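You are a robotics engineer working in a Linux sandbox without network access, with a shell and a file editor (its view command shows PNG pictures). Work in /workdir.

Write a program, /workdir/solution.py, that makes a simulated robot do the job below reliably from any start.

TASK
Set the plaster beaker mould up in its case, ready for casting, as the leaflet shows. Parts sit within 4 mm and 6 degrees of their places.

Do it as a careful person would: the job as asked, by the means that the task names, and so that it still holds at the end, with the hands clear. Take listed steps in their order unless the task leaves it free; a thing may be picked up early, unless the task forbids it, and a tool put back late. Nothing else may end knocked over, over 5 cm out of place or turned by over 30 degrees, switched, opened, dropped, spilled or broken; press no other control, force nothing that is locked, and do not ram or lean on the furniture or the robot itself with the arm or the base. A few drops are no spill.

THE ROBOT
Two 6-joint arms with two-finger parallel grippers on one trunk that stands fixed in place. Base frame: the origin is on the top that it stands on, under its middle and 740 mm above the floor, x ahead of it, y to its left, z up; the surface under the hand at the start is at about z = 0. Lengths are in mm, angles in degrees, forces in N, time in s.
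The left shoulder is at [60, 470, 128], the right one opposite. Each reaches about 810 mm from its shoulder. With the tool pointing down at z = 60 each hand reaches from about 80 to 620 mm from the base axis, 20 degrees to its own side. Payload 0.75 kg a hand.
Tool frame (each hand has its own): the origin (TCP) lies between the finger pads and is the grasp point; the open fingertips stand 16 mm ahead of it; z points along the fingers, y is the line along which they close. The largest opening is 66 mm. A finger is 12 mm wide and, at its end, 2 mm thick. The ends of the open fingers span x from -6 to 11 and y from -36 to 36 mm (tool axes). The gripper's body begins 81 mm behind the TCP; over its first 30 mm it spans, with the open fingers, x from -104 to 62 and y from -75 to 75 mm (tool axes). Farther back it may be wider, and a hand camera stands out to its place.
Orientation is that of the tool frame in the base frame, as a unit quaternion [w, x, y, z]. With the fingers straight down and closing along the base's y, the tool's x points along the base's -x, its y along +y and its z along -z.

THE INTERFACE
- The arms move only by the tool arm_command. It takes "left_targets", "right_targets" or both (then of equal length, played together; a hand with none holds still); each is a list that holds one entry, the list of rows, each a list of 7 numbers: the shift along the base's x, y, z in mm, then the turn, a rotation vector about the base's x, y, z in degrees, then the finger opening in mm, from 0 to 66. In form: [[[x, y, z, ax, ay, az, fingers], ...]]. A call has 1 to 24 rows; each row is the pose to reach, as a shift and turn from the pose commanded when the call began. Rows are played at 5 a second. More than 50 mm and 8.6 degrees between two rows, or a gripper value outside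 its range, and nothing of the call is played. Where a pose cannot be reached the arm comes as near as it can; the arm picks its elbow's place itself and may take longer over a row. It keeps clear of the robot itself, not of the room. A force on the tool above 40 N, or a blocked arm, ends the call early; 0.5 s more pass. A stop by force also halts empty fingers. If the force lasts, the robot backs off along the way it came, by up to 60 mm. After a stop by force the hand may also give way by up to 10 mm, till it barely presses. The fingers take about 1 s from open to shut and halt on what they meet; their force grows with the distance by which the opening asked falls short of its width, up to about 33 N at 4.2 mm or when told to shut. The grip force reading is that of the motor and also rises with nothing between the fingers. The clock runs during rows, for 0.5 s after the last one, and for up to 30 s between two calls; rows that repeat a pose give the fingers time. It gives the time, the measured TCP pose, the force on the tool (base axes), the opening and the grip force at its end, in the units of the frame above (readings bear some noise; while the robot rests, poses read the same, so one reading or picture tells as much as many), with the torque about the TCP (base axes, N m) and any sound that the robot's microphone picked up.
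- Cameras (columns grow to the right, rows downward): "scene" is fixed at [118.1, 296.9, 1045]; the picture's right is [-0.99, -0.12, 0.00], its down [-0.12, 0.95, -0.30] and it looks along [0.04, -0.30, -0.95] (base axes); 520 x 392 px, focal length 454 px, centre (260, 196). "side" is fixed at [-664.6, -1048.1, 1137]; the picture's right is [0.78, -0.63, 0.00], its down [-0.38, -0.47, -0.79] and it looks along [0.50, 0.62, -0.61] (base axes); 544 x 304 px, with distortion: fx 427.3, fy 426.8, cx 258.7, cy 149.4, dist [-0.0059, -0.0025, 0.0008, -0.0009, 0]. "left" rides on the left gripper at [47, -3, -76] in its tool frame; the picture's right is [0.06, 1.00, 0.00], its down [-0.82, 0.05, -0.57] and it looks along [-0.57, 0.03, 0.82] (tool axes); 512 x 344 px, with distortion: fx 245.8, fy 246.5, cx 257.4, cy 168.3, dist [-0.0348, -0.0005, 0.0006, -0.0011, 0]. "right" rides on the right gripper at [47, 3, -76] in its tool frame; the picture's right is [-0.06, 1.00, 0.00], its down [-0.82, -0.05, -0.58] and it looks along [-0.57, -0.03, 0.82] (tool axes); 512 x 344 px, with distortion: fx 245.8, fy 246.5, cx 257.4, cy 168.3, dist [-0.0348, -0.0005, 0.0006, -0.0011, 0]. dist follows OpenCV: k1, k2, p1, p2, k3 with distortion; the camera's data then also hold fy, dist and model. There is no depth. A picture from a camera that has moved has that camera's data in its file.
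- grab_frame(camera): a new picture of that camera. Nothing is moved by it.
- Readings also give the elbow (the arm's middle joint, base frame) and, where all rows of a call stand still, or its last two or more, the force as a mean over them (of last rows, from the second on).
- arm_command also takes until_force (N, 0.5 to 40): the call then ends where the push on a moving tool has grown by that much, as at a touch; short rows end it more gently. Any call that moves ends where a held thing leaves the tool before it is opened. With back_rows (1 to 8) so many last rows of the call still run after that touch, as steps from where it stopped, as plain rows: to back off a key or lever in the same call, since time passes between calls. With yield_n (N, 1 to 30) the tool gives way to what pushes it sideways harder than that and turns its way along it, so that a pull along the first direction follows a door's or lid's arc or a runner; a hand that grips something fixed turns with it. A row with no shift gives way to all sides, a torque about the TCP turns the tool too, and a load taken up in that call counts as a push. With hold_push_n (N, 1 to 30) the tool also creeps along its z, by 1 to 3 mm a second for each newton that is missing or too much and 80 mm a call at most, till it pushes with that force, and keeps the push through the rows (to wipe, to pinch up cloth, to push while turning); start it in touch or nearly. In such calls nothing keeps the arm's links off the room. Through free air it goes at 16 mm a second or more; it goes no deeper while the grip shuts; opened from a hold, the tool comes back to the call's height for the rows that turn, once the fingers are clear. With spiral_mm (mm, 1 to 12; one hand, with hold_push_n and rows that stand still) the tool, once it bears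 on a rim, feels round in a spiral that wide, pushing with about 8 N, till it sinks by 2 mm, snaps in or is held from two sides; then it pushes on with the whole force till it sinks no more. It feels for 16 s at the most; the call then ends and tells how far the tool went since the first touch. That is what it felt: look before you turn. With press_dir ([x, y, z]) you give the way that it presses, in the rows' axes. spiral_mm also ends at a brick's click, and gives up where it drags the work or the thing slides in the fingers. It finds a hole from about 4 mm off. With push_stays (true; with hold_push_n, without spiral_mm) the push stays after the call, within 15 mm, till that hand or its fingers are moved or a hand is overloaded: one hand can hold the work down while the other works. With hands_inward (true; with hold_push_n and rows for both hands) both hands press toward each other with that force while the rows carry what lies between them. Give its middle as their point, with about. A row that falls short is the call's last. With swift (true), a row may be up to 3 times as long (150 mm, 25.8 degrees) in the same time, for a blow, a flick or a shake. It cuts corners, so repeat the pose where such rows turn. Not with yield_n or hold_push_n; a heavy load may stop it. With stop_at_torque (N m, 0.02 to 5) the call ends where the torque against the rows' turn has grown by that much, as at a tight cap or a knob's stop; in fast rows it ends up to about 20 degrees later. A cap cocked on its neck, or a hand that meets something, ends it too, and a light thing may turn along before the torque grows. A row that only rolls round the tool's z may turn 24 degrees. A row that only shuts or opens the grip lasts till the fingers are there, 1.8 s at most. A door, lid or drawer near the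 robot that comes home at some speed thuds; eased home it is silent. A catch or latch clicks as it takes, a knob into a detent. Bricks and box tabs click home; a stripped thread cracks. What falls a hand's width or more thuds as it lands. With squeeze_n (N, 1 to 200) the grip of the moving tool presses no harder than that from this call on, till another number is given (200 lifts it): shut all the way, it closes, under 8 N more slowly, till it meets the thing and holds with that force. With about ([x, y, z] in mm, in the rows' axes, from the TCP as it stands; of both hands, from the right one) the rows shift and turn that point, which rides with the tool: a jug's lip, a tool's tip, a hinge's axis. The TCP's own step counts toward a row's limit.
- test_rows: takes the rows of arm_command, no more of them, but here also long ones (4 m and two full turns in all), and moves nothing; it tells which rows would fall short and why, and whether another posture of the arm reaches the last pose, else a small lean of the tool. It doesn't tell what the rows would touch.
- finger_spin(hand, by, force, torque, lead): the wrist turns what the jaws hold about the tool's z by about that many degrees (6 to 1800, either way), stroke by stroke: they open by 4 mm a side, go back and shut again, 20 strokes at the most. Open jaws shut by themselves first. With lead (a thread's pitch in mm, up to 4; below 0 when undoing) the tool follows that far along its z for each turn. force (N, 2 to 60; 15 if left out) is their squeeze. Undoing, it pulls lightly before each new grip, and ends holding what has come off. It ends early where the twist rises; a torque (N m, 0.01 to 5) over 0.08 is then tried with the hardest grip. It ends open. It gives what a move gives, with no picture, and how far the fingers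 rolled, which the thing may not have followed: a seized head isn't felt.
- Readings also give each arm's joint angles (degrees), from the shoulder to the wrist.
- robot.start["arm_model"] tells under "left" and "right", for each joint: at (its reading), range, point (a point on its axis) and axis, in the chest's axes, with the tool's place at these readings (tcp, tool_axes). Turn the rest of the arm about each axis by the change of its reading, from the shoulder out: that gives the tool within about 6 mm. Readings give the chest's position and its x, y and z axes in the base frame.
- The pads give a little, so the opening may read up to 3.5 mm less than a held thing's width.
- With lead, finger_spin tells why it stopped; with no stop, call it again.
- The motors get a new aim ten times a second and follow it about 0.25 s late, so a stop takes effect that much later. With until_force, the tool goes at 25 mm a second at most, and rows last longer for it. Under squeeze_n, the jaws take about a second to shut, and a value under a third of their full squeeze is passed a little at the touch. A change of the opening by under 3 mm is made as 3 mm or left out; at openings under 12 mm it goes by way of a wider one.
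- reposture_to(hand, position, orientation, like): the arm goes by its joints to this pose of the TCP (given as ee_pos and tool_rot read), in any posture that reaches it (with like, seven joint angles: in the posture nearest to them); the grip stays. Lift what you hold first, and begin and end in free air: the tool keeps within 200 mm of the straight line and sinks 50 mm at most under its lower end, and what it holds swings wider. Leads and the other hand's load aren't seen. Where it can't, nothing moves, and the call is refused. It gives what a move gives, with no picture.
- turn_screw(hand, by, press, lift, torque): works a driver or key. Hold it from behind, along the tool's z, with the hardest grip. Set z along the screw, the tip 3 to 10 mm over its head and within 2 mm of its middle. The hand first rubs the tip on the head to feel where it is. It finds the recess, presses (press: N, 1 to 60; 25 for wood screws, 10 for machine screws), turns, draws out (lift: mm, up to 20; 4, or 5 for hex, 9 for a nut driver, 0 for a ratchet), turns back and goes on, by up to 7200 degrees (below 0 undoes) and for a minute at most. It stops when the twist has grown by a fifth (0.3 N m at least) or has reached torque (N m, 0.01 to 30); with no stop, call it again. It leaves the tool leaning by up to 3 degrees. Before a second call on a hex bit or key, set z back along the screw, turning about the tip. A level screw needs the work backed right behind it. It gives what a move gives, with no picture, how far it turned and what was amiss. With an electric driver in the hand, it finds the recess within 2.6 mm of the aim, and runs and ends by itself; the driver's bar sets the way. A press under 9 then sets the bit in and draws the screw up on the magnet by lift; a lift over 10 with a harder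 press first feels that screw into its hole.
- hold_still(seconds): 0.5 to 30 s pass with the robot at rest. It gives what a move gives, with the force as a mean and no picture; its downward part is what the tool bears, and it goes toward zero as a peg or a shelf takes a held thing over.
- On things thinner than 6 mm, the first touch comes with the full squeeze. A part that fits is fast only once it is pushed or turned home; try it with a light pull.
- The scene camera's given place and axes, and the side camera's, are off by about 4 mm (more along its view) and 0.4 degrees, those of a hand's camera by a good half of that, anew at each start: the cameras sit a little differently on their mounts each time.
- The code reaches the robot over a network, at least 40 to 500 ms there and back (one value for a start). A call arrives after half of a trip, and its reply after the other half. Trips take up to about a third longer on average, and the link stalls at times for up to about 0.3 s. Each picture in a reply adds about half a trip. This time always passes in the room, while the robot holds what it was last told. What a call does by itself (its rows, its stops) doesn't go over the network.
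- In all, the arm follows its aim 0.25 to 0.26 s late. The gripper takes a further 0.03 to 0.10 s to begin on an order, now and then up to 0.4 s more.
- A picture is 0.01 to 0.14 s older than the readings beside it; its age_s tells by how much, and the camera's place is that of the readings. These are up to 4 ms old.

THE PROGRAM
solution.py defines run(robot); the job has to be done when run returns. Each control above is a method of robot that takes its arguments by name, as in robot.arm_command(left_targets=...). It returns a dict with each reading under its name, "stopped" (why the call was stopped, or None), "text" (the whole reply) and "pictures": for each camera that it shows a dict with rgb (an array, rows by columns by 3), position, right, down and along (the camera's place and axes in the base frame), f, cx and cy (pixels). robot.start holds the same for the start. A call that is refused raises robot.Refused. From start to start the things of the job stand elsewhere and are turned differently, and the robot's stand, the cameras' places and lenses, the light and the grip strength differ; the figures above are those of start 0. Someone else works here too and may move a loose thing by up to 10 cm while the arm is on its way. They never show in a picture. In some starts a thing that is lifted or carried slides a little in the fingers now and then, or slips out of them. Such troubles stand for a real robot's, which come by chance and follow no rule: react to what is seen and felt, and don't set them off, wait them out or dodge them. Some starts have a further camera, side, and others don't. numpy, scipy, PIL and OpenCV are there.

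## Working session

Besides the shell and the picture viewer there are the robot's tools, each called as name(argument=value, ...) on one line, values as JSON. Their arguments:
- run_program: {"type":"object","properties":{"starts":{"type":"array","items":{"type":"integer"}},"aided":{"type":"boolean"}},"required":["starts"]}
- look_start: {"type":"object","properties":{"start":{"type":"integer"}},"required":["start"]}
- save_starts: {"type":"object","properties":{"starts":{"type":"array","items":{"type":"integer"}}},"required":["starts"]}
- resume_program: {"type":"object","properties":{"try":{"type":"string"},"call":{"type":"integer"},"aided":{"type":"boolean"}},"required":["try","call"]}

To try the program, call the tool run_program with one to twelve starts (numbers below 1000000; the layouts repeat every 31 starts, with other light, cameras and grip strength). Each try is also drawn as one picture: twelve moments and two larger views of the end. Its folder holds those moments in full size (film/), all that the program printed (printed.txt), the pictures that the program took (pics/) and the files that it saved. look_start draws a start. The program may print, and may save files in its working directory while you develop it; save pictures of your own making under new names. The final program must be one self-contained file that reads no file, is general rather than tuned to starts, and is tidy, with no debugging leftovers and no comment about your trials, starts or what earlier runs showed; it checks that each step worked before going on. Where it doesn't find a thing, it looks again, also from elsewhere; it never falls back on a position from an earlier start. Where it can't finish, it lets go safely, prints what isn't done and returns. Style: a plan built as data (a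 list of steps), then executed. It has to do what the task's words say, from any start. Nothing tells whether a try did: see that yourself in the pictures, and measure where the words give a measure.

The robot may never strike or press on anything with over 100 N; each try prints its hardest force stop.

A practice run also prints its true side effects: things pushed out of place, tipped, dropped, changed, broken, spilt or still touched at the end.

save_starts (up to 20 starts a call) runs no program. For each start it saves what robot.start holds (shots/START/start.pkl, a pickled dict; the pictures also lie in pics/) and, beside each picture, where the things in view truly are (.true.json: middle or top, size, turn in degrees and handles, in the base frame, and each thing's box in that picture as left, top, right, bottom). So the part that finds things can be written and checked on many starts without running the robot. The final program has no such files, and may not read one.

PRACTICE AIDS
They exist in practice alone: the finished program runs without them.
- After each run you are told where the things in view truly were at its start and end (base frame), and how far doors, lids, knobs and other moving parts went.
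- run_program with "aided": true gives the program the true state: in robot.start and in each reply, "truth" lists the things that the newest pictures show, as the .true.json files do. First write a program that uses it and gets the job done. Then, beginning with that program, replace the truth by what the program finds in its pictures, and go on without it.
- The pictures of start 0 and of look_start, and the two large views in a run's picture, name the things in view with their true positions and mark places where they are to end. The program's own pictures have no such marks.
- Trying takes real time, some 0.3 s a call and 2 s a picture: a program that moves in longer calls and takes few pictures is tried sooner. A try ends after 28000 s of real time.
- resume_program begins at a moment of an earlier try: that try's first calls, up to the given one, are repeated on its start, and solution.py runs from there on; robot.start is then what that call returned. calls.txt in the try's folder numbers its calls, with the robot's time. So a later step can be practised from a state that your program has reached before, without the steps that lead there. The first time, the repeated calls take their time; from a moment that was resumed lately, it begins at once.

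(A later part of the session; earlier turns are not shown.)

```bash
cd /workdir && cp w/final_036.py solution.py; grep -vE "slide|trim|find " runs/037*/log.txt | cut -c1-170 | tail -n +18
```

```text
 29  239   pic18 right 0.1s ca1:270/80/89
 31  250   errors left [ 5.4  1.4 -0.7 -0.0  0.5  0.0  0.4 -0.7  0.4 -2.3 -0.4 -0.6]
 31  250   errors right [-0.7  0.5 -1.5 -0.0 -0.1  0.0  0.3 -0.1 -0.1 -1.0 -0.8 -2.1]
 31  250 STEP aside
 32  250   pic19 scene 0.1s ca1:221/88/100
 32  250   pic20 scene 0.1s ca1:221/88/100
 35  259   pic21 left 0.1s ca1:203/81/100
 35  259   pic22 left 0.1s ca1:204/81/100
 38  268   pic23 scene 0.1s ca1:221/88/100
 38  268   pic24 scene 0.1s ca1:221/88/100
 41  281   pic25 left 0.1s ca1:283/78/93
 41  281 NOTE on case 1.2s (array([352.6,  -7.0,  75.0]), 0.0)
 44  290   pic26 left 0.1s ca1:218/84/99
 46  298  transfer 4.7s right foot piece 4 at [353.2  -7.0  75.0] tilt 0 to case
 50  316   pic27 right 0.3s ca1:250/83/76 fo4:180/63/97 si5:39/37/-56! | chg [-0.2 -0.8  0.0  0.0 -0.0 -0.4] err [ 0.1 -1.4  0.0 -0.0]
 50  316   pic28 right 0.3s ca1:248/83/76 fo4:180/60/97 si5:41/39/-52! | chg [-0.2 -0.8  0.0  0.0 -0.0 -0.1] err [ 0.0 -1.5  0.0  0.0]
 52  319   pic29 right 0.3s ca1:251/78/77 fo4:180/62/95 si5:28/10/-67! | chg [-0.1  0.0  0.0 -0.0 -0.0  0.0] err [ 0.0 -1.4  0.0  0.0]
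 52  319   pic30 right 0.3s ca1:251/76/77 fo4:180/61/95 si5:28/7/-67! | chg [-0.1  0.1  0.1 -0.0 -0.0 -0.3] err [ 0.0 -1.3  0.1 -0.0]
 54  325   fingers 0 -> 49.0 33.0
 56  328   pic31 right 0.3s ca1:187/81/78 fo4:210/61/82 si5:26/9/-80! | chg [ 0.3 -0.4 -0.1 -1.1 -0.2 -0.2] err [-0.7 -0.7  0.0 -0.0]
 56  328   pic32 right 0.3s ca1:187/81/78 fo4:204/57/81 si5:26/9/-80! | chg [ 0.3 -0.3 -0.6 -4.5 -1.9 -0.6] err [-0.8 -0.7 -0.5  0.0]
 56  328   pic33 right 0.3s ca1:187/81/78 fo4:196/52/85 si5:26/12/-80! | chg [ 0.1 -0.6 -1.3 -5.4 -2.6  0.7] err [-1.0 -0.8 -1.3 -0.0]
 62  356   watcher 0.4s [ 367.7   71.2  166.7]
 64  356   pic34 right 0.3s ca1:201/77/85 fo4:209/58/90 | chg [-0.1 -0.2  0.2  1.1  0.6  0.1] err [-0.8 -0.1  0.5 -0.0] tilt 1
 64  356   pic35 left 0.2s ca1:175/76/88 fo4:159/66/94 | chg [-0.0  0.0 -0.1  0.2 -0.0  0.0] err [-0.8 -0.1  0.4  0.0] tilt 1
 64  356   pic36 left 0.2s ca1:175/75/88 fo4:158/81/97 | chg [-0.0 -0.4 -0.5  2.2  1.0  0.1] err [-0.7 -0.3 -0.2 -0.0] tilt 1
 64  356   pic37 right 0.1s ca1:204/78/83 fo4:210/61/91 | chg [-0.0  0.2  0.3 -0.3 -0.2  0.0] err [-0.8 -0.1  0.1  0.0] tilt 1
 67  360   pic38 right 0.2s ca1:239/65/67 fo4:212/64/86 | chg [ 0.1  0.2  0.5 -0.9 -0.4 -0.2] err [-0.8 -0.4  0.4 -0.0] tilt 1
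 67  360   pic39 left 0.1s ca1:142/75/85 fo4:149/89/90 | chg [-0.0  0.0 -0.1  0.1  0.0 -0.0] err [-0.8 -0.4  0.3 -0.0] tilt 1
 71  368   pic40 right 0.3s ca1:236/54/60 fo4:209/64/82 | chg [ 0.1  0.0  0.0 -0.1 -0.1  0.1] err [-0.3  0.3  0.2 -0.0] tilt 1
 71  368   pic41 left 0.2s ca1:131/75/85 fo4:152/94/87 | chg [-0.0  0.0 -0.0  0.1  0.0 -0.0] err [-0.3  0.3  0.2 -0.0] tilt 1
 71  368   lower to (0, 0, -2, 1.3) [ 0.0  0.0] at [-3.1 -1.4  6.2] max 6.6 rot [-0.8  0.3 -0.1] F [-4.8 -4.0 10.9]
 71  368   STALL foot piece 1 [-3.1 -1.4  6.2]
 75  375   pic42 right 0.3s ca1:241/62/67 fo4:209/59/87 | chg [ 0.1 -0.1  0.1 -0.1 -0.0  0.1] err [-0.3  0.2  0.9  0.0]
 75  375   pic43 left 0.1s ca1:146/74/86 fo4:152/87/90 | chg [-0.0  0.0  0.0  0.2  0.0 -0.0] err [-0.3  0.2  0.9 -0.0]
 81  386   pic44 right 0.3s ca1:238/59/63 fo4:209/61/82 | chg [-0.0 -0.1 -0.1 -0.2 -0.1  0.2] err [-0.1  0.8  1.1 -0.0]
 81  386   pic45 left 0.1s ca1:134/76/83 fo4:151/91/88 | chg [-0.1  0.0  0.0  0.1  0.0 -0.0] err [-0.2  0.9  1.1 -0.0]
 81  386   lower to (0, 0, -2, 1.3) [ 0.1  0.3] at [-3.0 -0.8  6.1] max 6.2 rot [-0.0  0.2 -0.1] F [-3.3  0.6 11.3]
 81  386   STALL foot piece 1.3 [-3.0 -0.8  6.1]
 85  393   pic46 right 0.3s ca1:235/66/71 fo4:211/62/88 | chg [ 0.0 -0.0 -0.1 -0.1  0.0 -0.0] err [-0.3  0.3  0.3 -0.0]
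 85  393   pic47 left 0.1s ca1:146/74/86 fo4:154/91/91 | chg [-0.1  0.0 -0.0  0.1  0.0 -0.0] err [-0.4  0.3  0.2 -0.0]
 92  406   pic48 right 0.3s ca1:236/53/61 fo4:207/61/82 | chg [ 0.1 -0.0  0.0 -0.0 -0.0  0.0] err [-0.1 -0.4  0.2  0.0]
 92  406   pic49 left 0.1s ca1:131/76/86 fo4:151/88/86 | chg [-0.0  0.0 -0.0  0.1  0.0 -0.0] err [-0.1 -0.3  0.2  0.0]
 92  406   lower to (0, 0, -2, 1.3) [ 0.1  0.1] at [-3.4 -1.1  5.2] max 5.3 rot [-0.1  0.2 -0.2] F [-4.8 -4.5  8.0]
 95  412   pic50 right 0.3s ca1:228/48/55 fo4:207/65/80 | chg [ 0.1  0.0  0.2 -0.2 -0.0  0.1] err [-0.6  0.2  0.3 -0.0]
 95  412   pic51 left 0.2s ca1:128/73/87 fo4:150/89/85 | chg [-0.0 -0.0  0.1  0.2  0.1  0.0] err [-0.6  0.2  0.3  0.0]
 95  412   lower to (0, 0, -5, 1.2) [ 0.1  0.1] at [-4.4 -1.9  2.3] max 2.5 rot [ 0.2  0.2  0.1] F [-3.7 -1.8 10.6]
 95  412   SINK foot piece 1.7 [-4.4 -1.9  2.3]
 96  415   fingers 61.0 -> 59.0 0.1
 99  418   pic52 right 0.3s ca1:301/35/51? fo4:179/55/99 | chg [-3.9 -0.2  1.1  0.2 -0.3  0.1] err [ 2.2  1.1  1.0  0.0]
 99  418   pic53 left 0.2s ca1:166/22/75! fo4:165/96/86 | chg [-0.2 -0.0 -0.3 -0.2  0.1  0.0] err [ 2.1  1.1  0.8  0.0]
 99  418  RELEASED off [-2.9 -0.6  0.8  0.0 -0.2  0.0] lean 0.2
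105  442 STEP the foot piece into the recess
106  442   pic54 scene 0.1s ca1:221/80/99
106  442   pic55 scene 0.1s ca1:221/87/99
109  452   pic56 right 0.1s ca1:259/46/96
109  452   pic57 right 0.3s ca1:260/48/96
109  452   pic58 right 0.1s ca1:261/50/96
112  460   pic59 scene 0.1s ca1:221/92/100
112  460   pic60 scene 0.1s ca1:221/93/100
115  474   pic61 left 0.1s ca1:287/49/91
115  474 NOTE on case 1.3s (array([326.3, -63.7,  41.0]), 0.0)
118  483   pic62 left 0.1s ca1:214/85/98
120  491  transfer 355.9s left foot piece 4 at [326.4 -63.9  41.0] tilt 16 to case
123  529   pic63 left 0.2s ca1:291/67/85 fo4:171/70/96 | chg [ 0.1  0.3  0.0 -0.0  0.0  0.2] err [ 1.0  0.8 -0.0 -0.0]
125  532   pic64 left 0.2s ca1:329/61/78 fo4:196/70/94 | chg [-0.1 -0.1  0.0 -0.0  0.0  0.2] err [ 0.8  0.6 -0.0  0.0]
132  546   fingers 0 -> 49.0 33.3
134  548   pic65 left 0.2s ca1:280/55/70 fo4:207/75/93 | chg [ 0.4 -0.4  0.0 -0.3  0.0 -0.1] err [ 0.7  1.2  0.2  0.0]
137  559   watcher 0.6s [ 343.6 -194.6  158.3]
139  559   pic66 left 0.3s ca1:266/80/89 fo4:208/73/94 | chg [-0.2 -0.4  0.1 -0.0  0.1  0.0] err [ 0.6  0.8  1.0  0.0]
139  559   pic67 right 0.2s ca1:167/56/66 fo4:129/67/90 | chg [ 0.1  0.1 -0.0  0.1 -0.1  0.0] err [ 0.6  0.8  1.0 -0.0]
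142  562   pic68 left 0.3s ca1:253/53/83 fo4:209/76/97 | chg [ 0.1  0.0 -0.1  0.0 -0.0 -0.1] err [ 0.1  1.0  0.4 -0.0]
142  562   pic69 right 0.2s ca1:123/58/79 fo4:117/81/69 | chg [ 0.0 -0.0 -0.1  0.1 -0.0 -0.0] err [ 0.1  0.9  0.4  0.0]
146  570   pic70 left 0.3s ca1:271/49/82 fo4:208/83/87 | chg [ 0.1 -0.0  0.1 -0.2  0.1  0.1] err [ 0.2  0.2  0.7  0.0]
146  570   pic71 right 0.1s ca1:117/58/80 fo4:96/84/85 | chg [-0.0 -0.0  0.0  0.1 -0.0 -0.0] err [ 0.2  0.1  0.7  0.0]
146  570   lower to (0, 0, -2, 1.3) [ 0.0  0.0] at [ 0.2  0.1  1.7] max 1.8 rot [-0.2  0.1  0.0] F [-3.8 12.2 -2.3]
149  576   pic72 left 0.3s ca1:271/56/81 fo4:207/80/88 | chg [ 0.0 -0.0  0.1 -0.1  0.1 -0.0] err [ 0.3  0.6  0.8 -0.0] tilt 1
149  576   pic73 right 0.2s ca1:117/61/82 fo4:100/79/86 | chg [ 0.0 -0.0 -0.0  0.0 -0.1 -0.0] err [ 0.3  0.5  0.8 -0.0] tilt 1
149  576   lower to (0, 0, -5, 1.2) [ 0.0  0.0] at [ 1.3  0.5  1.8] max 1.9 rot [ 0.1 -0.3 -0.2] F [ 0.2  2.9  1.8]
149  576   SINK foot piece 1 [ 1.3  0.5  1.8]
150  579   fingers 61.0 -> 60.8 0.1
153  582   pic74 left 0.3s ca1:294/65/90 fo4:173/71/90 | chg [ 1.0  0.6  0.7 -0.4  0.3  0.0] err [-0.2 -0.5  0.7 -0.0]
153  582   pic75 right 0.2s ca1:151/73/75 fo4:134/77/91 | chg [ 0.1 -0.0 -0.1  0.0 -0.2  0.0] err [-0.3 -0.4  0.6  0.0]
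153  582  RELEASED off [ 0.7 -0.4  0.6 -0.3  0.2  0.1] lean 0.3
159  604 END
```

```bash
cd /workdir && ls && wc -l src/*.py solution.py && cat mk.sh && cmp solution.py w/final_036.py; diff -r src w/src_036 | head -300
```

```text
mk.sh
pics
runs
shots
solution.py
src
start0
w
   309 src/a_geometry.py
   331 src/b_vision.py
   449 src/c_world.py
   152 src/d_motion.py
   503 src/e_planning.py
   374 src/f_job.py
  2049 solution.py
  4167 total
#!/bin/sh
cd /workdir; if [ "$1" = final ]; then cat src/[a-x]_*.py > solution.py; else cat src/[a-x]_*.py w/dev.py $1 > solution.py; fi; python -c "import ast;ast.parse(open('solution.py').read())"; wc -l solution.py
diff -r src/a_geometry.py w/src_036/a_geometry.py
237d236
< CASE_WALL = Shape(block(-88, 88, POCKET, 88, 0, RIM))
265c264
<     """A way in which a kind of thing rests on level ground: upright, or tipped by an angle about one of its axes."""
---
>     """A way in which a kind of thing rests on the table: upright, or tipped by an angle about one of its axes."""
diff -r src/b_vision.py w/src_036/b_vision.py
211,214d210
< def ridge_numbers(normals):
<     return np.round(np.arctan2(normals[:, 1], normals[:, 0]) * 8 / np.pi).astype(int) % 8
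< 
< 
226c222
<     directions = ridge_numbers(normals)
---
>     directions = np.round(np.arctan2(normals[:, 1], normals[:, 0]) * 8 / np.pi).astype(int) % 8
290,304d285
< def scan_by_edges(view, camera, rest, ground, reach, ridges):
<     """The likeliest spots for a thing that rests on ground of its own colour, within reach of a frame there."""
<     cells = np.mgrid[-reach:reach:2.5, -reach:reach:2.5].reshape(2, -1).T
<     moves, found = (ring(cells, 0) @ ground[:3, :3].T @ camera[:3, :3]).astype(np.float32)[:, None], []
<     for yaw in range(0, rest.period or 1, 8):
<         seen = inverse(camera) @ ground @ turn('z', yaw) @ rest.pose
<         edges = Edges.of_shape(view, rest.kind, seen, Blockers([(rest.kind.shape, seen)]))
<         if len(edges.points) >= 25:
<             directions = ridge_numbers(edges.project(seen)[1][::3])
<             pixels = view.project(moves + carry(seen, edges.points[::3]).astype(np.float32))
<             score = np.hstack([read_at(ridges[k], pixels[:, directions == k]) for k in np.unique(directions)]).mean(1)
<             found.append((-score.max(), ground @ standing(*cells[score.argmax()], yaw)))
<     return [spot for _, spot in sorted(found, key=first)[:3]]
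< 
< 
306c287
<     """Refines the pose of a resting thing; gives it with the merit of the fit."""
---
>     """Refines the pose of a thing on the table; gives it with the merit of the fit."""
diff -r src/c_world.py w/src_036/c_world.py
401,423c401,403
<                         self._found(thing, squared(rest.kind, pose), name)
< 
<     def find_on_case(self, view, name, thing):
<         """Searches a close view for a lost part on the case's rim and on the floor of its pocket."""
<         camera, none = self.cameras[name], np.zeros(len(self.covariance))
<         solids, unknown = self.solids(camera), np.ones(view.size[::-1], np.float32)
<         for other, edges in self._sight(view, camera, self.known, none).items():
<             for x, y in edges.project(self.before(camera, other, none)[0])[0].round().astype(int).tolist():
<                 cv2.circle(unknown, (x, y), 3, 0.3, -1)
<         ridges = [blur(cv2.dilate(ridge * unknown, None), 1.5) for ridge in view.ridges()]
<         offers = [(0.82, None)]
<         for rest, (level, reach) in itertools.product(RESTS[thing.kind], ((RIM, 90), (FLOOR, 40))):
<             for spot in scan_by_edges(view, camera.place, rest, self.case.place @ shift(z=level), reach, ridges):
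<                 pose, merit = fit_resting(view, camera.place, rest, spot, solids)
<                 offers.append((merit - 0.1 * bool(rest.tipped), pose))
<         pose = max(offers, key=first)[1]
<         if pose is not None:
<             self._found(thing, pose, name)
< 
<     def _found(self, thing, pose, name):
<         self.put(thing, None, pose)
<         self.loosen(thing, ON_TABLE * (4, 4, 1, 1, 1, 3))
<         thing.found_by = name
---
>                         self.put(thing, None, squared(rest.kind, pose))
>                         self.loosen(thing, ON_TABLE * (4, 4, 1, 1, 1, 3))
>                         thing.found_by = name
diff -r src/e_planning.py w/src_036/e_planning.py
245,248c245
<         own_base, case = SHOULDERS[arm.side], self.world.case
<         if case in things and any(abs(carry(inverse(case.place), part.middle)[:2]).max() < POCKET for part in without):
<             things.remove(case)
<             others += [(CASE_WALL, case.place @ like) for like in CASE.like_turns]
---
>         own_base = SHOULDERS[arm.side]
diff -r src/f_job.py w/src_036/f_job.py
84,86d83
<         for part in world.missing:
<             if part.last_seen:
<                 self.search_case(part)
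90,113d86
<     def round_the_case(self, arm):
<         """Postures from which a hand sees the case from several sides, in the order of its wrist's roll."""
<         postures = self.planner.round_about(arm, carry(self.world.case.place, (0, 0, RIM)), 170)
<         return sorted(postures, key=lambda posture: posture[5])
< 
<     def search_case(self, part):
<         """Looks for a lost part on the case, till two views in a row agree on it."""
<         for arm in self.arms:
<             confirmed = False
<             for joints in self.round_the_case(arm):
<                 if not confirmed and self.reach(arm, [joints]):
<                     view = self.snap(arm.side)
<                     match = self.world.track(view, arm.side)[part]
<                     confirmed = match.good
<                     if match.seen and not confirmed:
<                         self.world.forget(part)
<                     if part.pose is None:
<                         self.world.find_on_case(view, arm.side, part)
<             self.travel(arm, PARKED[arm.side])
<             if confirmed:
<                 return
<         if part.pose is not None:
<             self.world.forget(part)
< 
130c103,104
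<             for joints in self.round_the_case(arm):
---
>             postures = self.planner.round_about(arm, carry(self.world.case.place, (0, 0, RIM)), 170)
>             for joints in sorted(postures, key=lambda posture: posture[5]):
```

```bash
cd /workdir && cat src/e_planning.py
```

```text
# ---------------------------------------------------------------- choosing grips and ways

@dataclass(frozen=True, eq=False)
class WayIn:
    """A part's way to a seat, in shifts from that seat."""
    approach: list       # from where it hovers to where it is about to enter
    stages: list         # each a list of stops (x, y, z, sway on the way there); it is looked at after each stage


@dataclass(frozen=True, eq=False)
class Handling:
    """How a kind of part is held and set in."""
    grips: list          # x, y and z of the fingertips on the part, and the turn of the hand
    width: float         # of the part between the fingers
    squeeze: float
    way_in: WayIn
    hollow: bool = False  # one finger lies in a hollow


def round_grips(height):
    return [(0, 0, height, yaw) for yaw in range(0, 360, 30)]


def grips_about(points, axis, widths):
    """Poses of the tool from all sides on some points of a part, each with the width between the fingers.

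    The widths are given by the turn, about an axis, of the line along which the fingers close.
    """
    return [(shift(*point) @ turn(axis, roll) @ turn('y', pitch) @ shift(z=4) @ inverse(FINGER_TIP), width)
            for point in points for roll, width in widths.items() for pitch in range(0, 360, 15)]


HOME = (0, 0, -2, 0)
HANDLING = {
    FOOT: Handling(round_grips(11), 49, 200, WayIn([(0, 0, 60), (0, 0, 14)], [[(0, 0, 10, 0), (0, 0, -2, 1.3)]])),
    # A side piece keeps inward to pass the case's rim, and then outward to pass the foot piece.
    SIDE: Handling([(0, -41, 55, yaw) for yaw in (0, 180)], 22.5, 200,
                   WayIn([(0, -20, 62), (0, -2, 53), (0, 0, 42)],
                         [[(0, 2.5, 38, 0), (0, 2.5, 22.5, 2.4)], [(0, -2, 17, 0), (0, -2, 7, 0.8), HOME]]),
                   hollow=True),
    COLLAR: Handling([(0, -34, 7, yaw) for yaw in (0, 180)], 27.3, 200,
                     WayIn([(0, -12, 42), (0, -1, 26), (0, -0.2, 12)], [[(0, 0, 7, 0), (0, 0, -2, 0.8)]]), hollow=True),
    BAND: Handling([(x, 0, 13, yaw) for x in (-70, 70) for yaw in (0, 180)], 13, 200,
                   WayIn([(0, 0, 70), (0, 0, 50)], [[(0, 0, 32, 1.8)], [(0, 0, 23, 0), (0, 0, 11, 1.2), HOME]])),
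    CUP: Handling(round_grips(28), 54, 12, WayIn([(0, 0, 42), (0, 0, 19)], [[(0, 0, 6, 1.3), HOME]])),
}
TURNING_GRIPS = {
    FOOT: grips_about([(0, 0, 14.5)], 'z', dict.fromkeys(range(0, 360, 30), 49)),
    CUP: grips_about([(0, 0, 33)], 'z', dict.fromkeys(range(0, 360, 30), 54)),
    COLLAR: grips_about([(x, -23.75, 12) for x in (-34, 34)], 'x', {0: 47.5, 90: 24, 180: 47.5, 270: 24}),
}
ONTO_TABLE = WayIn([(0, 0, 45), (0, 0, 12)], [[HOME]])
TILTS = (0, 8, -8, 16, -16, 24, -24, 32, -32, 40, -40)
STEEPNESSES = (38, 45, 55)
SHOVES = [(length, length * curve) for length in (40, 70, 110) for curve in (0, 0.25, -0.25, 0.5, -0.5)]
WATCHING = [(-40, 170), (-28, 180), (-55, 190), (-35, 230), (-52, 250), (-20, 260), (-45, 320)]   # tilt, distance
CELLS = sorted((cell for cell in itertools.product(range(80, 440, 30), range(-330, 331, 30))
                if from_shoulders(cell)[0] > 230), key=lambda cell: from_shoulders(cell)[1])
OWN_BASE = Obstacles([(Shape(turned([(100, -128), (100, -48)], count=16)), np.eye(4))]
                     + [(shape, np.eye(4)) for shape in ARM_BASE[3:4]])
PARKED = {side: joints_for(side, shift(250, y, 300) @ DOWN) for side, y in (('left', 500), ('right', -500))}


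@dataclass(frozen=True, eq=False)
class Transfer:
    """One arm's taking of a part to a seat, which is given in the frame of its bed or of the base."""
    arm: Arm
    part: Thing
    grip: np.ndarray     # the tool's pose in the part's frame
    width: float
    bed: Thing
    seat: np.ndarray
    way_in: WayIn

    def goal(self, offset=(0, 0, 0)):
        return self.bed.place @ self.seat @ shift(*offset) if self.bed else shift(*offset) @ self.seat

    def tool(self, offset=(0, 0, 0)):
        """Where the tool must be to hold the part, as it now sits in the fingers, at a shift from its seat."""
        return self.goal(offset) @ inverse(self.part.pose)

    @property
    def lead(self):
        """The middle of the held part's bottom, in the tool's frame."""
        return carry(self.part.pose, self.part.kind.base.mean(0) * (1, 1, 0))

    @property
    def offsets(self):
        """The shifts from the seat of some points round the part's bottom."""
        shifts = carry(self.part.place, self.part.kind.base) - carry(self.goal(), self.part.kind.base)
        return shifts @ self.goal()[:3, :3] if self.bed else shifts

    @property
    def lean(self):
        return lean_of(self.part.place @ inverse(self.goal()))


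def swaying(start, stops):
    """Shifts, a row apart, that lead through stops. Toward a stop with a sway they go slowly, and circle."""
    shifts = []
    for *stop, sway in stops:
        count = 2 + int(abs(stop[2] - start[2]) / (0.55 if sway else 3))
        radii = sway * np.minimum(np.minimum(np.arange(count) + 1, np.arange(count)[::-1]) / 3, 1)
        shifts += list(np.linspace(start, stop, count + 1)[1:] + ring(arc(radii[:, None], 45, 45 * count, count), 0))
        start = stop
    return shifts


def grips_for(kind):
    """The tool's poses on an upright part.

    The tool tilts about a point between its tips and the part's top, so that the fingers stay in the middle.
    """
    grips = []
    for tilt, (x, y, z, yaw) in itertools.product(TILTS, HANDLING[kind].grips):
        aside = -0.5 * (kind.top[0, 2] - z) * np.tan(tilt * RADIAN) * HANDLING[kind].hollow
        grips.append(standing(x, y, yaw, z) @ DOWN @ shift(-aside) @ turn('y', tilt) @ inverse(FINGER_TIP))
    return grips


def above(kind, pose, grip, height):
    """The tool at a grip on a part, raised till the fingertips are this high over the part."""
    top, tool = carry(pose, kind.shape.corners)[:, 2].max(), pose @ grip
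    return shift(z=top + height - (tool @ FINGER_TIP)[2, 3]) @ tool


@dataclass(frozen=True, eq=False)
class Scoop:
    """A way of taking up a lying side piece, which is too wide for the fingers.

    The slanted, open hand slides one fingertip under the top end, raises that end till
    the piece is as steep as the fingers, and then goes on round its wall.
    """
    arm: Arm
    source: np.ndarray   # the pose of the lying piece
    steepness: float
    tilt: float
    yaw: float

    @property
    def on_its_back(self):
        return self.source[2, 1] > 0

    def raised(self, angle):
        """The pose of the piece when it is tipped up on its bottom edge."""
        hinge = shift(y=-51.7 if self.on_its_back else -18.1)
        return self.source @ hinge @ turn('x', -angle if self.on_its_back else angle) @ inverse(hinge)

    def tool(self, angle=0.0, ahead=0.0, depth=0.0, opening=WIDEST):
        """The tool's pose with the piece tipped up on the lower finger, moved ahead and deeper along the piece."""
        end, lip = self.raised(self.steepness), (0, -47.5 if self.on_its_back else -32.3, SIDE_HEIGHT)
        tool = pose_from(end[:3, :3], (0, 0, 0)) @ shift(y=opening / 2 * (1 if self.on_its_back else -1))
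        tool = tool @ turn('z', self.yaw) @ DOWN @ turn('y', self.tilt) @ inverse(FINGER_TIP)
        sunk = carry(self.source, lip)[2] + min(carry(pose, shape.corners)[:, 2].min()
                                                for shape, pose in gripper_solids(tool, opening)[:2])
        forward = -unit(self.source[:3, 2] * (1, 1, 0))
        return shift(*carry(self.raised(angle), lip) + ahead * forward - (sunk / end[2, 2] + depth) * end[:3, 2]) @ tool

    @property
    def held(self):
        """About the pose of the piece in the tool's frame, once it is gripped."""
        return inverse(self.tool(self.steepness, 0, 22, 17)) @ self.raised(self.steepness)

    @property
    def stops(self):
        """Over the table before the piece, on the table, under the piece, and round its wall."""
        return [shift(z=50) @ self.tool(ahead=-18), self.tool(ahead=-18), self.tool(ahead=6),
                self.tool(self.steepness - 5, 10, 26, 42)]


@dataclass(frozen=True, eq=False)
class Shove:
    """A push of a lying piece along an arc, with both fingers of the open hand at one of its edges."""
    arm: Arm
    tools: list
    move: np.ndarray     # of the piece, in the base frame


def along_arc(frame, length, bend):
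    """The moves, a row apart, that take a frame ahead along its x while turning it."""
    count = int(length / 7)
    step = turn('z', bend / count / 2) @ shift(length / count) @ turn('z', bend / count / 2)
    return [frame @ np.linalg.matrix_power(step, k) @ inverse(frame) for k in range(count + 1)]


def opening_for(width):
    return min(width + 15, WIDEST)


def strain(hand, tools, opening=WIDEST):
    """A cost that grows as the joints near their limits, or the hand its arm's base; infinite beyond them."""
    cost = 0.0
    for tool in tools:
        joints = hand.joints_for(tool)
        room, gap = np.minimum(joints - JOINTS_LOW, JOINTS_HIGH - joints), np.inf
        if room.min() > 4 and from_shoulders(tool[:3, 3])[0] < 280:
            gap = OWN_BASE.gap(gripper_solids(shift(*-SHOULDERS[hand.side]) @ tool_at(hand.side, joints), opening))
        if room.min() < 4 or gap < 9:
            return np.inf
        cost = max(cost, 4 * (ramp(-room / (10, 10, 25, 10, 10, 12), -1, 0) ** 2).sum() + 0.7 * max(24 - gap, 0))
    return cost


def nearness(gap):
    """A cost that grows as the hand comes near to something."""
    return np.inf if gap < 2.5 else 12 * max(1 - gap / 22, 0) ** 2


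def slanting(kind, pose, grip):
    """A cost for the slant of the hand on a part that rests at some pose; infinite if it cannot be held so."""
    tool = pose @ grip
    if tool[2, 2] > -0.4 or abs(tool[2, 1]) > 0.2:
        return np.inf
    gap = Obstacles([TABLE, (kind.shape, pose)]).gap(gripper_solids(tool, 0)[2:])
    return ((180 - lean_of(tool)) / 35) ** 2 + nearness(gap - 5)


def gaze(point, yaw, tilt, distance):
    """A pose of the tool from which its camera has a point in the free half of its picture."""
    return shift(*point) @ turn('z', yaw) @ DOWN @ turn('y', tilt) @ shift(40, 0, -distance)


def raised(side, joints, height, radius):
    """Two postures that draw the wrist up to a height over the shoulder, and then in to a radius.

    Where the arm's length draws the wrist inward as it rises, the hand leans out to stay over its place.
    """
    frames = joint_frames(side, joints)
    plane, (out, _, level) = frames[0], (inverse(frames[0]) @ frames[3])[:3, 3]
    hand, height = shift(-out, 0, -level) @ inverse(plane) @ frames[-1], max(height, level)
    reach = min(out, np.sqrt(max(585, np.hypot(out, level)) ** 2 - height ** 2))
    tools = [shift(reach, 0, height) @ turn('y', (reach - out) / (HAND_LENGTH + 40) / RADIAN) @ hand,
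             shift(min(radius, reach), 0, height) @ hand]
    return [np.clip(joints_for(side, plane @ tool), JOINTS_LOW + 2, JOINTS_HIGH - 2) for tool in tools]


class Planner:
    def __init__(self, world, arms):
        self.world, self.arms = world, arms
        self.tried = []

    def obstacles(self, arm, without=(), table=False):
        things = [thing for thing in self.world.known if thing not in without and thing.parent is not arm.hand]
        others = [solid for other in self.arms if other is not arm for solid in other.hand.solids()]
        own_base, case = SHOULDERS[arm.side], self.world.case
        if case in things and any(abs(carry(inverse(case.place), part.middle)[:2]).max() < POCKET for part in without):
            things.remove(case)
            others += [(CASE_WALL, case.place @ like) for like in CASE.like_turns]
        fixtures = [solid for solid in FIXTURES if not np.array_equal(solid[1][:3, 3], own_base)]
        return Obstacles([(thing.kind.shape, thing.place) for thing in things] + others + fixtures + [TABLE] * table)

    @staticmethod
    def body(arm, joints, opening=None):
        """The hand with its forearm and its load."""
        solids = arm.hand.solids(joints, opening)[:-len(UPPER_ARM)]
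        if arm.load:
            solids.append((arm.load.kind.shape, arm.hand.frames(joints)[-1] @ arm.load.pose))
        return solids

    def route(self, arm, goal):
        """Stops in joint space that lead to a posture, clear of everything; None if there are none."""
        obstacles, start = self.obstacles(arm, table=True), arm.hand.joints
        ends = [(arm.hand.frames(joints)[-1][:3, 3], obstacles.gap(self.body(arm, joints))) for joints in (start, goal)]

        def spare(joints):
            at = arm.hand.frames(joints)[-1][:3, 3]
            needed = min([30] + [gap - 3 + 0.2 * np.linalg.norm(at - end) for end, gap in ends])
            return obstacles.gap(self.body(arm, joints)) - needed

        best = (-12, None)
        for radius, height in itertools.product((600, 380), (0, 200, 250, 300, 350, 400)):
            up, down = (raised(arm.side, joints, height, radius) for joints in (start, goal))
            stops = [start, *up, *down[::-1], goal]
            worst = np.inf
            for joints in (joints for a, b in zip(stops, stops[1:])
                           for joints in np.linspace(a, b, 2 + int(abs(b - a).max() / 3))):
                worst = min(worst, spare(joints))
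                if worst <= best[0]:
                    break
            else:
                best = (worst, stops[1:])
            if best[0] >= 0:
                break
        return best[1]

    def viewpoints(self, arm, point, distance):
        """Postures from which a hand sees a point, the easiest first, each with the turn of the hand."""
        obstacles, found = self.obstacles(arm, table=True), []
        for tilt, yaw in itertools.product((0, -15, 15, -30, 30), range(0, 360, 30)):
            tool = gaze(point, yaw, tilt, distance)
            cost = strain(arm.hand, [tool]) + (tilt / 20) ** 2
            if cost < np.inf and tool[2, 3] > 145:
                joints = arm.hand.joints_for(tool)
                if obstacles.gap(self.body(arm, joints)) > 40:
                    found.append((cost, yaw, joints))
        return [(yaw, joints) for _, yaw, joints in sorted(found, key=first)]

    def round_about(self, arm, point, distance):
        """Up to four postures from which a hand sees a point from different sides."""
        chosen = {}
        for yaw, joints in self.viewpoints(arm, point, distance):
            if all(abs((yaw - other + 180) % 360 - 180) >= 60 for other in chosen):
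                chosen[yaw] = joints
        return list(chosen.values())[:4]

    def watchpoints(self, watcher, transfer):
        """Postures from which the idle hand sees the part enter its seat, out of the other's way; the best first."""
        arm, part, approach = transfer.arm, transfer.part, transfer.way_in.approach
        tools = [transfer.tool(offset) for offset in [(0, 0, 0), (0, 0, 100), approach[0], approach[-1]]]
        busy = [arm.hand.solids(arm.hand.joints_for(tool)) for tool in tools]
        others = [(thing.kind.shape, thing.place) for thing in self.world.known if thing is not part]
        worker, room = Obstacles(sum(busy, [])), self.obstacles(watcher, table=True)
        probes = carry(transfer.goal(approach[-1]), along_outline(part.kind.base, 30)[0])
        found = []
        for (tilt, distance), yaw in itertools.product(WATCHING, range(0, 360, 15)):
            tool = gaze(probes.mean(0) + (0, 0, 12), yaw, tilt, distance)
            cost = strain(watcher.hand, [tool])
            if cost < 2:
                joints = watcher.hand.joints_for(tool)
                body = self.body(watcher, joints)
                if room.gap(body) > 30 and worker.gap(body) > 45:
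                    eye = inverse(tool @ self.world.cameras[watcher.side].pose)
                    blockers = Blockers([(shape, eye @ pose) for shape, pose in others + busy[-1]])
                    found.append((blockers.hide(carry(eye, probes)).mean() + 0.1 * cost + distance / 250, joints))
        return [joints for _, joints in sorted(found, key=first)]

    def _crowding(self, transfer, source):
        """A cost for how near the hand comes to other things where it takes the part and leaves it."""
        arm, part, grip = transfer.arm, transfer.part, transfer.grip
        mould = [thing for thing in self.world.known if self.world.case in (thing, thing.parent)]
        opening = opening_for(transfer.width)
        gaps = []
        for bed, tool in ((part.parent, source @ grip), (part.parent, above(part.kind, source, grip, 30)),
                          (transfer.bed, transfer.goal() @ grip)):
            body = self.body(arm, arm.hand.joints_for(tool), opening)
            gaps.append(self.obstacles(arm, [part] + mould * bool(bed)).gap(body))
        neighbours = [(SIDE.shape, thing.place) for thing in mould if thing.kind is SIDE and thing is not part]
        if transfer.bed and part.kind is SIDE and neighbours and Obstacles(neighbours).gap(body) < -1:
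            return np.inf
        return nearness(min(gaps))

    def _staleness(self, arm, part, grip):
        """A cost for taking a part in a way that has been tried before."""
        return sum(0.7 + 2 * np.allclose(old.grip, grip) for old in self.tried if (old.arm, old.part) == (arm, part))

    def _cheapest(self, sources, bed, seat, way_in):
        """The best transfer to a seat of one of some parts, each given with its pose, and its cost."""
        options = []
        for arm, (part, source) in itertools.product(self.arms, sources):
            kind, width = part.kind, HANDLING[part.kind].width
            for grip in grips_for(kind):
                slant = 180 - lean_of(grip)
                cost = (slant / (12 if HANDLING[kind].hollow else 16)) ** 2 + self._staleness(arm, part, grip)
                cost += strain(arm.hand, [source @ grip, above(kind, source, grip, 30)], opening_for(width))
                for like in kind.like_turns if cost < np.inf else ():
                    transfer = Transfer(arm, part, grip, width, bed, seat @ like, way_in)
                    hover, goal = transfer.goal(way_in.approach[0]), transfer.goal()
                    tools = [hover @ grip, goal @ grip, above(kind, goal, grip, 30)]
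                    options.append((cost + strain(arm.hand, tools), transfer, source))
        best = np.inf, None
        for cost, transfer, source in sorted(options, key=first):
            if cost >= best[0]:
                break
            best = min(best, (cost + self._crowding(transfer, source), transfer), key=first)
        return best

    def free_spots(self, part, rest, cells=CELLS):
        """Poses on the table, well clear of everything; by default those in the middle of both arms' reach first."""
        others = [(thing.kind.shape, thing.place) for thing in self.world.known if thing is not part]
        obstacles = Obstacles(others + FIXTURES)
        for (x, y), yaw in itertools.product(cells, range(0, rest.period or 1, 45)):
            pose = standing(x, y, yaw) @ rest.pose
            if obstacles.gap([(part.kind.shape, pose)]) > 28:
                yield pose

    def _awkwardness(self, arm, part, pose, grip, width):
        """A cost for taking or leaving a part with some grip at a pose on the table."""
        cost = slanting(part.kind, pose, grip)
        tools = [pose @ grip, above(part.kind, pose, grip, 30)] if cost < np.inf else []
        cost += strain(arm.hand, tools, opening_for(width))
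        if cost == np.inf:
            return cost
        bodies = [arm.hand.solids(arm.hand.joints_for(tool), opening_for(width)) for tool in tools]
        return cost + nearness(self.obstacles(arm, [part]).gap(sum(bodies, [])))

    def way_down(self, arm):
        """A transfer of an arm's load to a free spot on the table, upright if that can be."""
        part, grip = arm.load, inverse(arm.load.pose)
        for rest in RESTS[part.kind]:
            for spot, like in itertools.product(self.free_spots(part, rest), part.kind.like_turns):
                if self._awkwardness(arm, part, spot @ like, grip, arm.width) < 5:
                    return Transfer(arm, part, grip, arm.width, None, spot @ like, ONTO_TABLE)
        raise Setback(f'there is no room to set the {part.kind.name} down')

    def _takings(self, part, pose, rest):
        """The cost, arm, grip and width of the ways of taking a part at a pose so that it can be left in a rest."""
        kind = part.kind
        for grip, width in TURNING_GRIPS[kind]:
            if slanting(kind, pose, grip) < 8 and any(slanting(kind, rest.pose @ like, grip) < 8
                                                      for like in kind.like_turns):
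                for arm in self.arms:
                    cost = self._awkwardness(arm, part, pose, grip, width)
                    if cost < 14:
                        yield cost + self._staleness(arm, part, grip), arm, grip, width

    def _turning(self, part):
        """A transfer that leaves a part upright on a free spot, or else where it can be turned upright next."""
        rests, cells = RESTS[part.kind], sorted(CELLS, key=lambda cell: np.hypot(*(cell - part.middle[:2])))
        for rank, rest in enumerate(rests):
            takings, best = sorted(self._takings(part, part.place, rest), key=first)[:16], (np.inf, None)
            for count, spot in enumerate(self.free_spots(part, rest, cells) if takings else ()):
                if best[0] < 7 + count / 12 or count > 400:
                    break
                ways = [(cost + self._awkwardness(arm, part, spot @ like, grip, width),
                         Transfer(arm, part, grip, width, None, spot @ like, ONTO_TABLE))
                        for cost, arm, grip, width in takings for like in part.kind.like_turns]
                cost, transfer = min(ways, key=first)
                if rank and cost < best[0]:
                    onward = [way[0] for better in rests[:rank] for way in self._takings(part, transfer.seat, better)]
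                    cost += min(onward, default=np.inf)
                best = min(best, (cost, transfer), key=first)
            if best[1]:
                return best[1]

    def room_below(self, arm):
        """How far an arm can go straight down before it or its load touches something."""
        obstacles = self.obstacles(arm, table=True)
        for depth in itertools.count(0, 2):
            joints = arm.hand.joints_for(shift(z=-depth - 2) @ arm.hand.place)
            if not within_limits(joints, 1) or obstacles.gap(self.body(arm, joints)) < -2:
                return depth

    def scoop(self, part, source, room=4):
        """The best way of scooping up a side piece that lies at this pose; None if there is none."""
        options = []
        for arm, steepness, tilt, yaw in itertools.product(self.arms, STEEPNESSES, TILTS, (0, 180)):
            scoop = Scoop(arm, source, steepness, tilt, yaw)
            options.append((strain(arm.hand, scoop.stops) + (tilt / 16) ** 2 + abs(steepness - 45) / 8, scoop))
        for cost, scoop in sorted(options, key=first):
            if cost == np.inf:
                return None
            arm, obstacles = scoop.arm, self.obstacles(scoop.arm, [part])
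            bodies = [self.body(arm, arm.hand.joints_for(tool), WIDEST) for tool in scoop.stops]
            if all(obstacles.gap(body) > room and Obstacles([TABLE]).gap(body[2:]) > 8 for body in bodies):
                return scoop

    def _pushing(self, part, frame, moves):
        """A shove that makes these moves of a part, from behind a frame on the table under it, or else None."""
        piece = Obstacles([(part.kind.shape, part.place)])
        for tilt, yaw, arm in itertools.product((0, 15, -15, 30, -30), (0, 180), self.arms):
            tool = frame @ standing(-90, 0, yaw, 8) @ DOWN @ turn('y', tilt) @ inverse(FINGER_TIP)
            for _ in range(3):
                tool = shift(*frame[:3, 0] * piece.gap(gripper_solids(tool, WIDEST)[:2])) @ tool
            start, obstacles = shift(*-9 * frame[:3, 0]) @ tool, self.obstacles(arm, [part])
            tools = [shift(z=55) @ start, start] + [move @ tool for move in moves] + [moves[-1] @ start]
            if strain(arm.hand, tools) < 5 and all(
                    obstacles.gap(self.body(arm, arm.hand.joints_for(tool), WIDEST)) > 4 for tool in tools):
                return Shove(arm, tools, moves[-1])

    def shove(self, part):
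        """A shove after which a lying side piece can be scooped up, or else one that takes it into the open."""
        obstacles = Obstacles([(thing.kind.shape, thing.place) for thing in self.world.known if thing is not part]
                              + FIXTURES)
        best = -np.inf, None
        for (length, bend), heading in itertools.product(SHOVES, range(0, 360, 90)):
            frame = standing(*part.middle[:2], yaw_of(part.place) + heading)
            moves = along_arc(frame, length, bend)
            gaps = [obstacles.gap([(part.kind.shape, move @ part.place)]) for move in moves]
            x, y, _ = carry(moves[-1], part.middle)
            inland = min(x - 30, 560 - x, 520 - abs(y))
            shove = inland > 0 and min(gaps) > min(gaps[0], 8) - 4 and self._pushing(part, frame, moves)
            if shove and self.scoop(part, moves[-1] @ part.place, 12):
                return shove
            if shove and min(gaps[-1], inland) > best[0]:
                best = min(gaps[-1], inland), shove
        return best[1]

    def _toward(self, parts, seat):
        """The best transfer, with its cost, straight to a seat in the case or to where the other arm takes over."""
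        case, way_in = self.world.case, HANDLING[parts[0].kind].way_in
        sources = [(part, part.place) for part in parts]
        best = self._cheapest(sources, case, seat, way_in)
        for spot in itertools.islice(self.free_spots(parts[0], parts[0].rest), 60):
            if best[0] < 7:
                break
            onward = 4 + self._cheapest([(parts[0], spot)], case, seat, way_in)[0]
            if onward < best[0]:
                cost, relay = self._cheapest(sources, None, spot, ONTO_TABLE)
                best = min(best, (cost + onward, relay), key=first)
        return best

    def transfer(self, parts, seat):
        """The next transfer toward a seat. A part that has fallen, or lies by an arm's base, is first put right."""
        part = parts[0]
        cost, transfer = (np.inf, None) if part.rest.tipped else self._toward(parts, seat)
        if part.kind in TURNING_GRIPS and (not transfer or cost > 8 and from_shoulders(part.middle)[0] < 200):
            transfer = self._turning(part) or transfer
        if not transfer:
            raise Setback(f'no arm can take a {part.kind.name} to its place')
        self.tried.append(transfer)
        return transfer
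```

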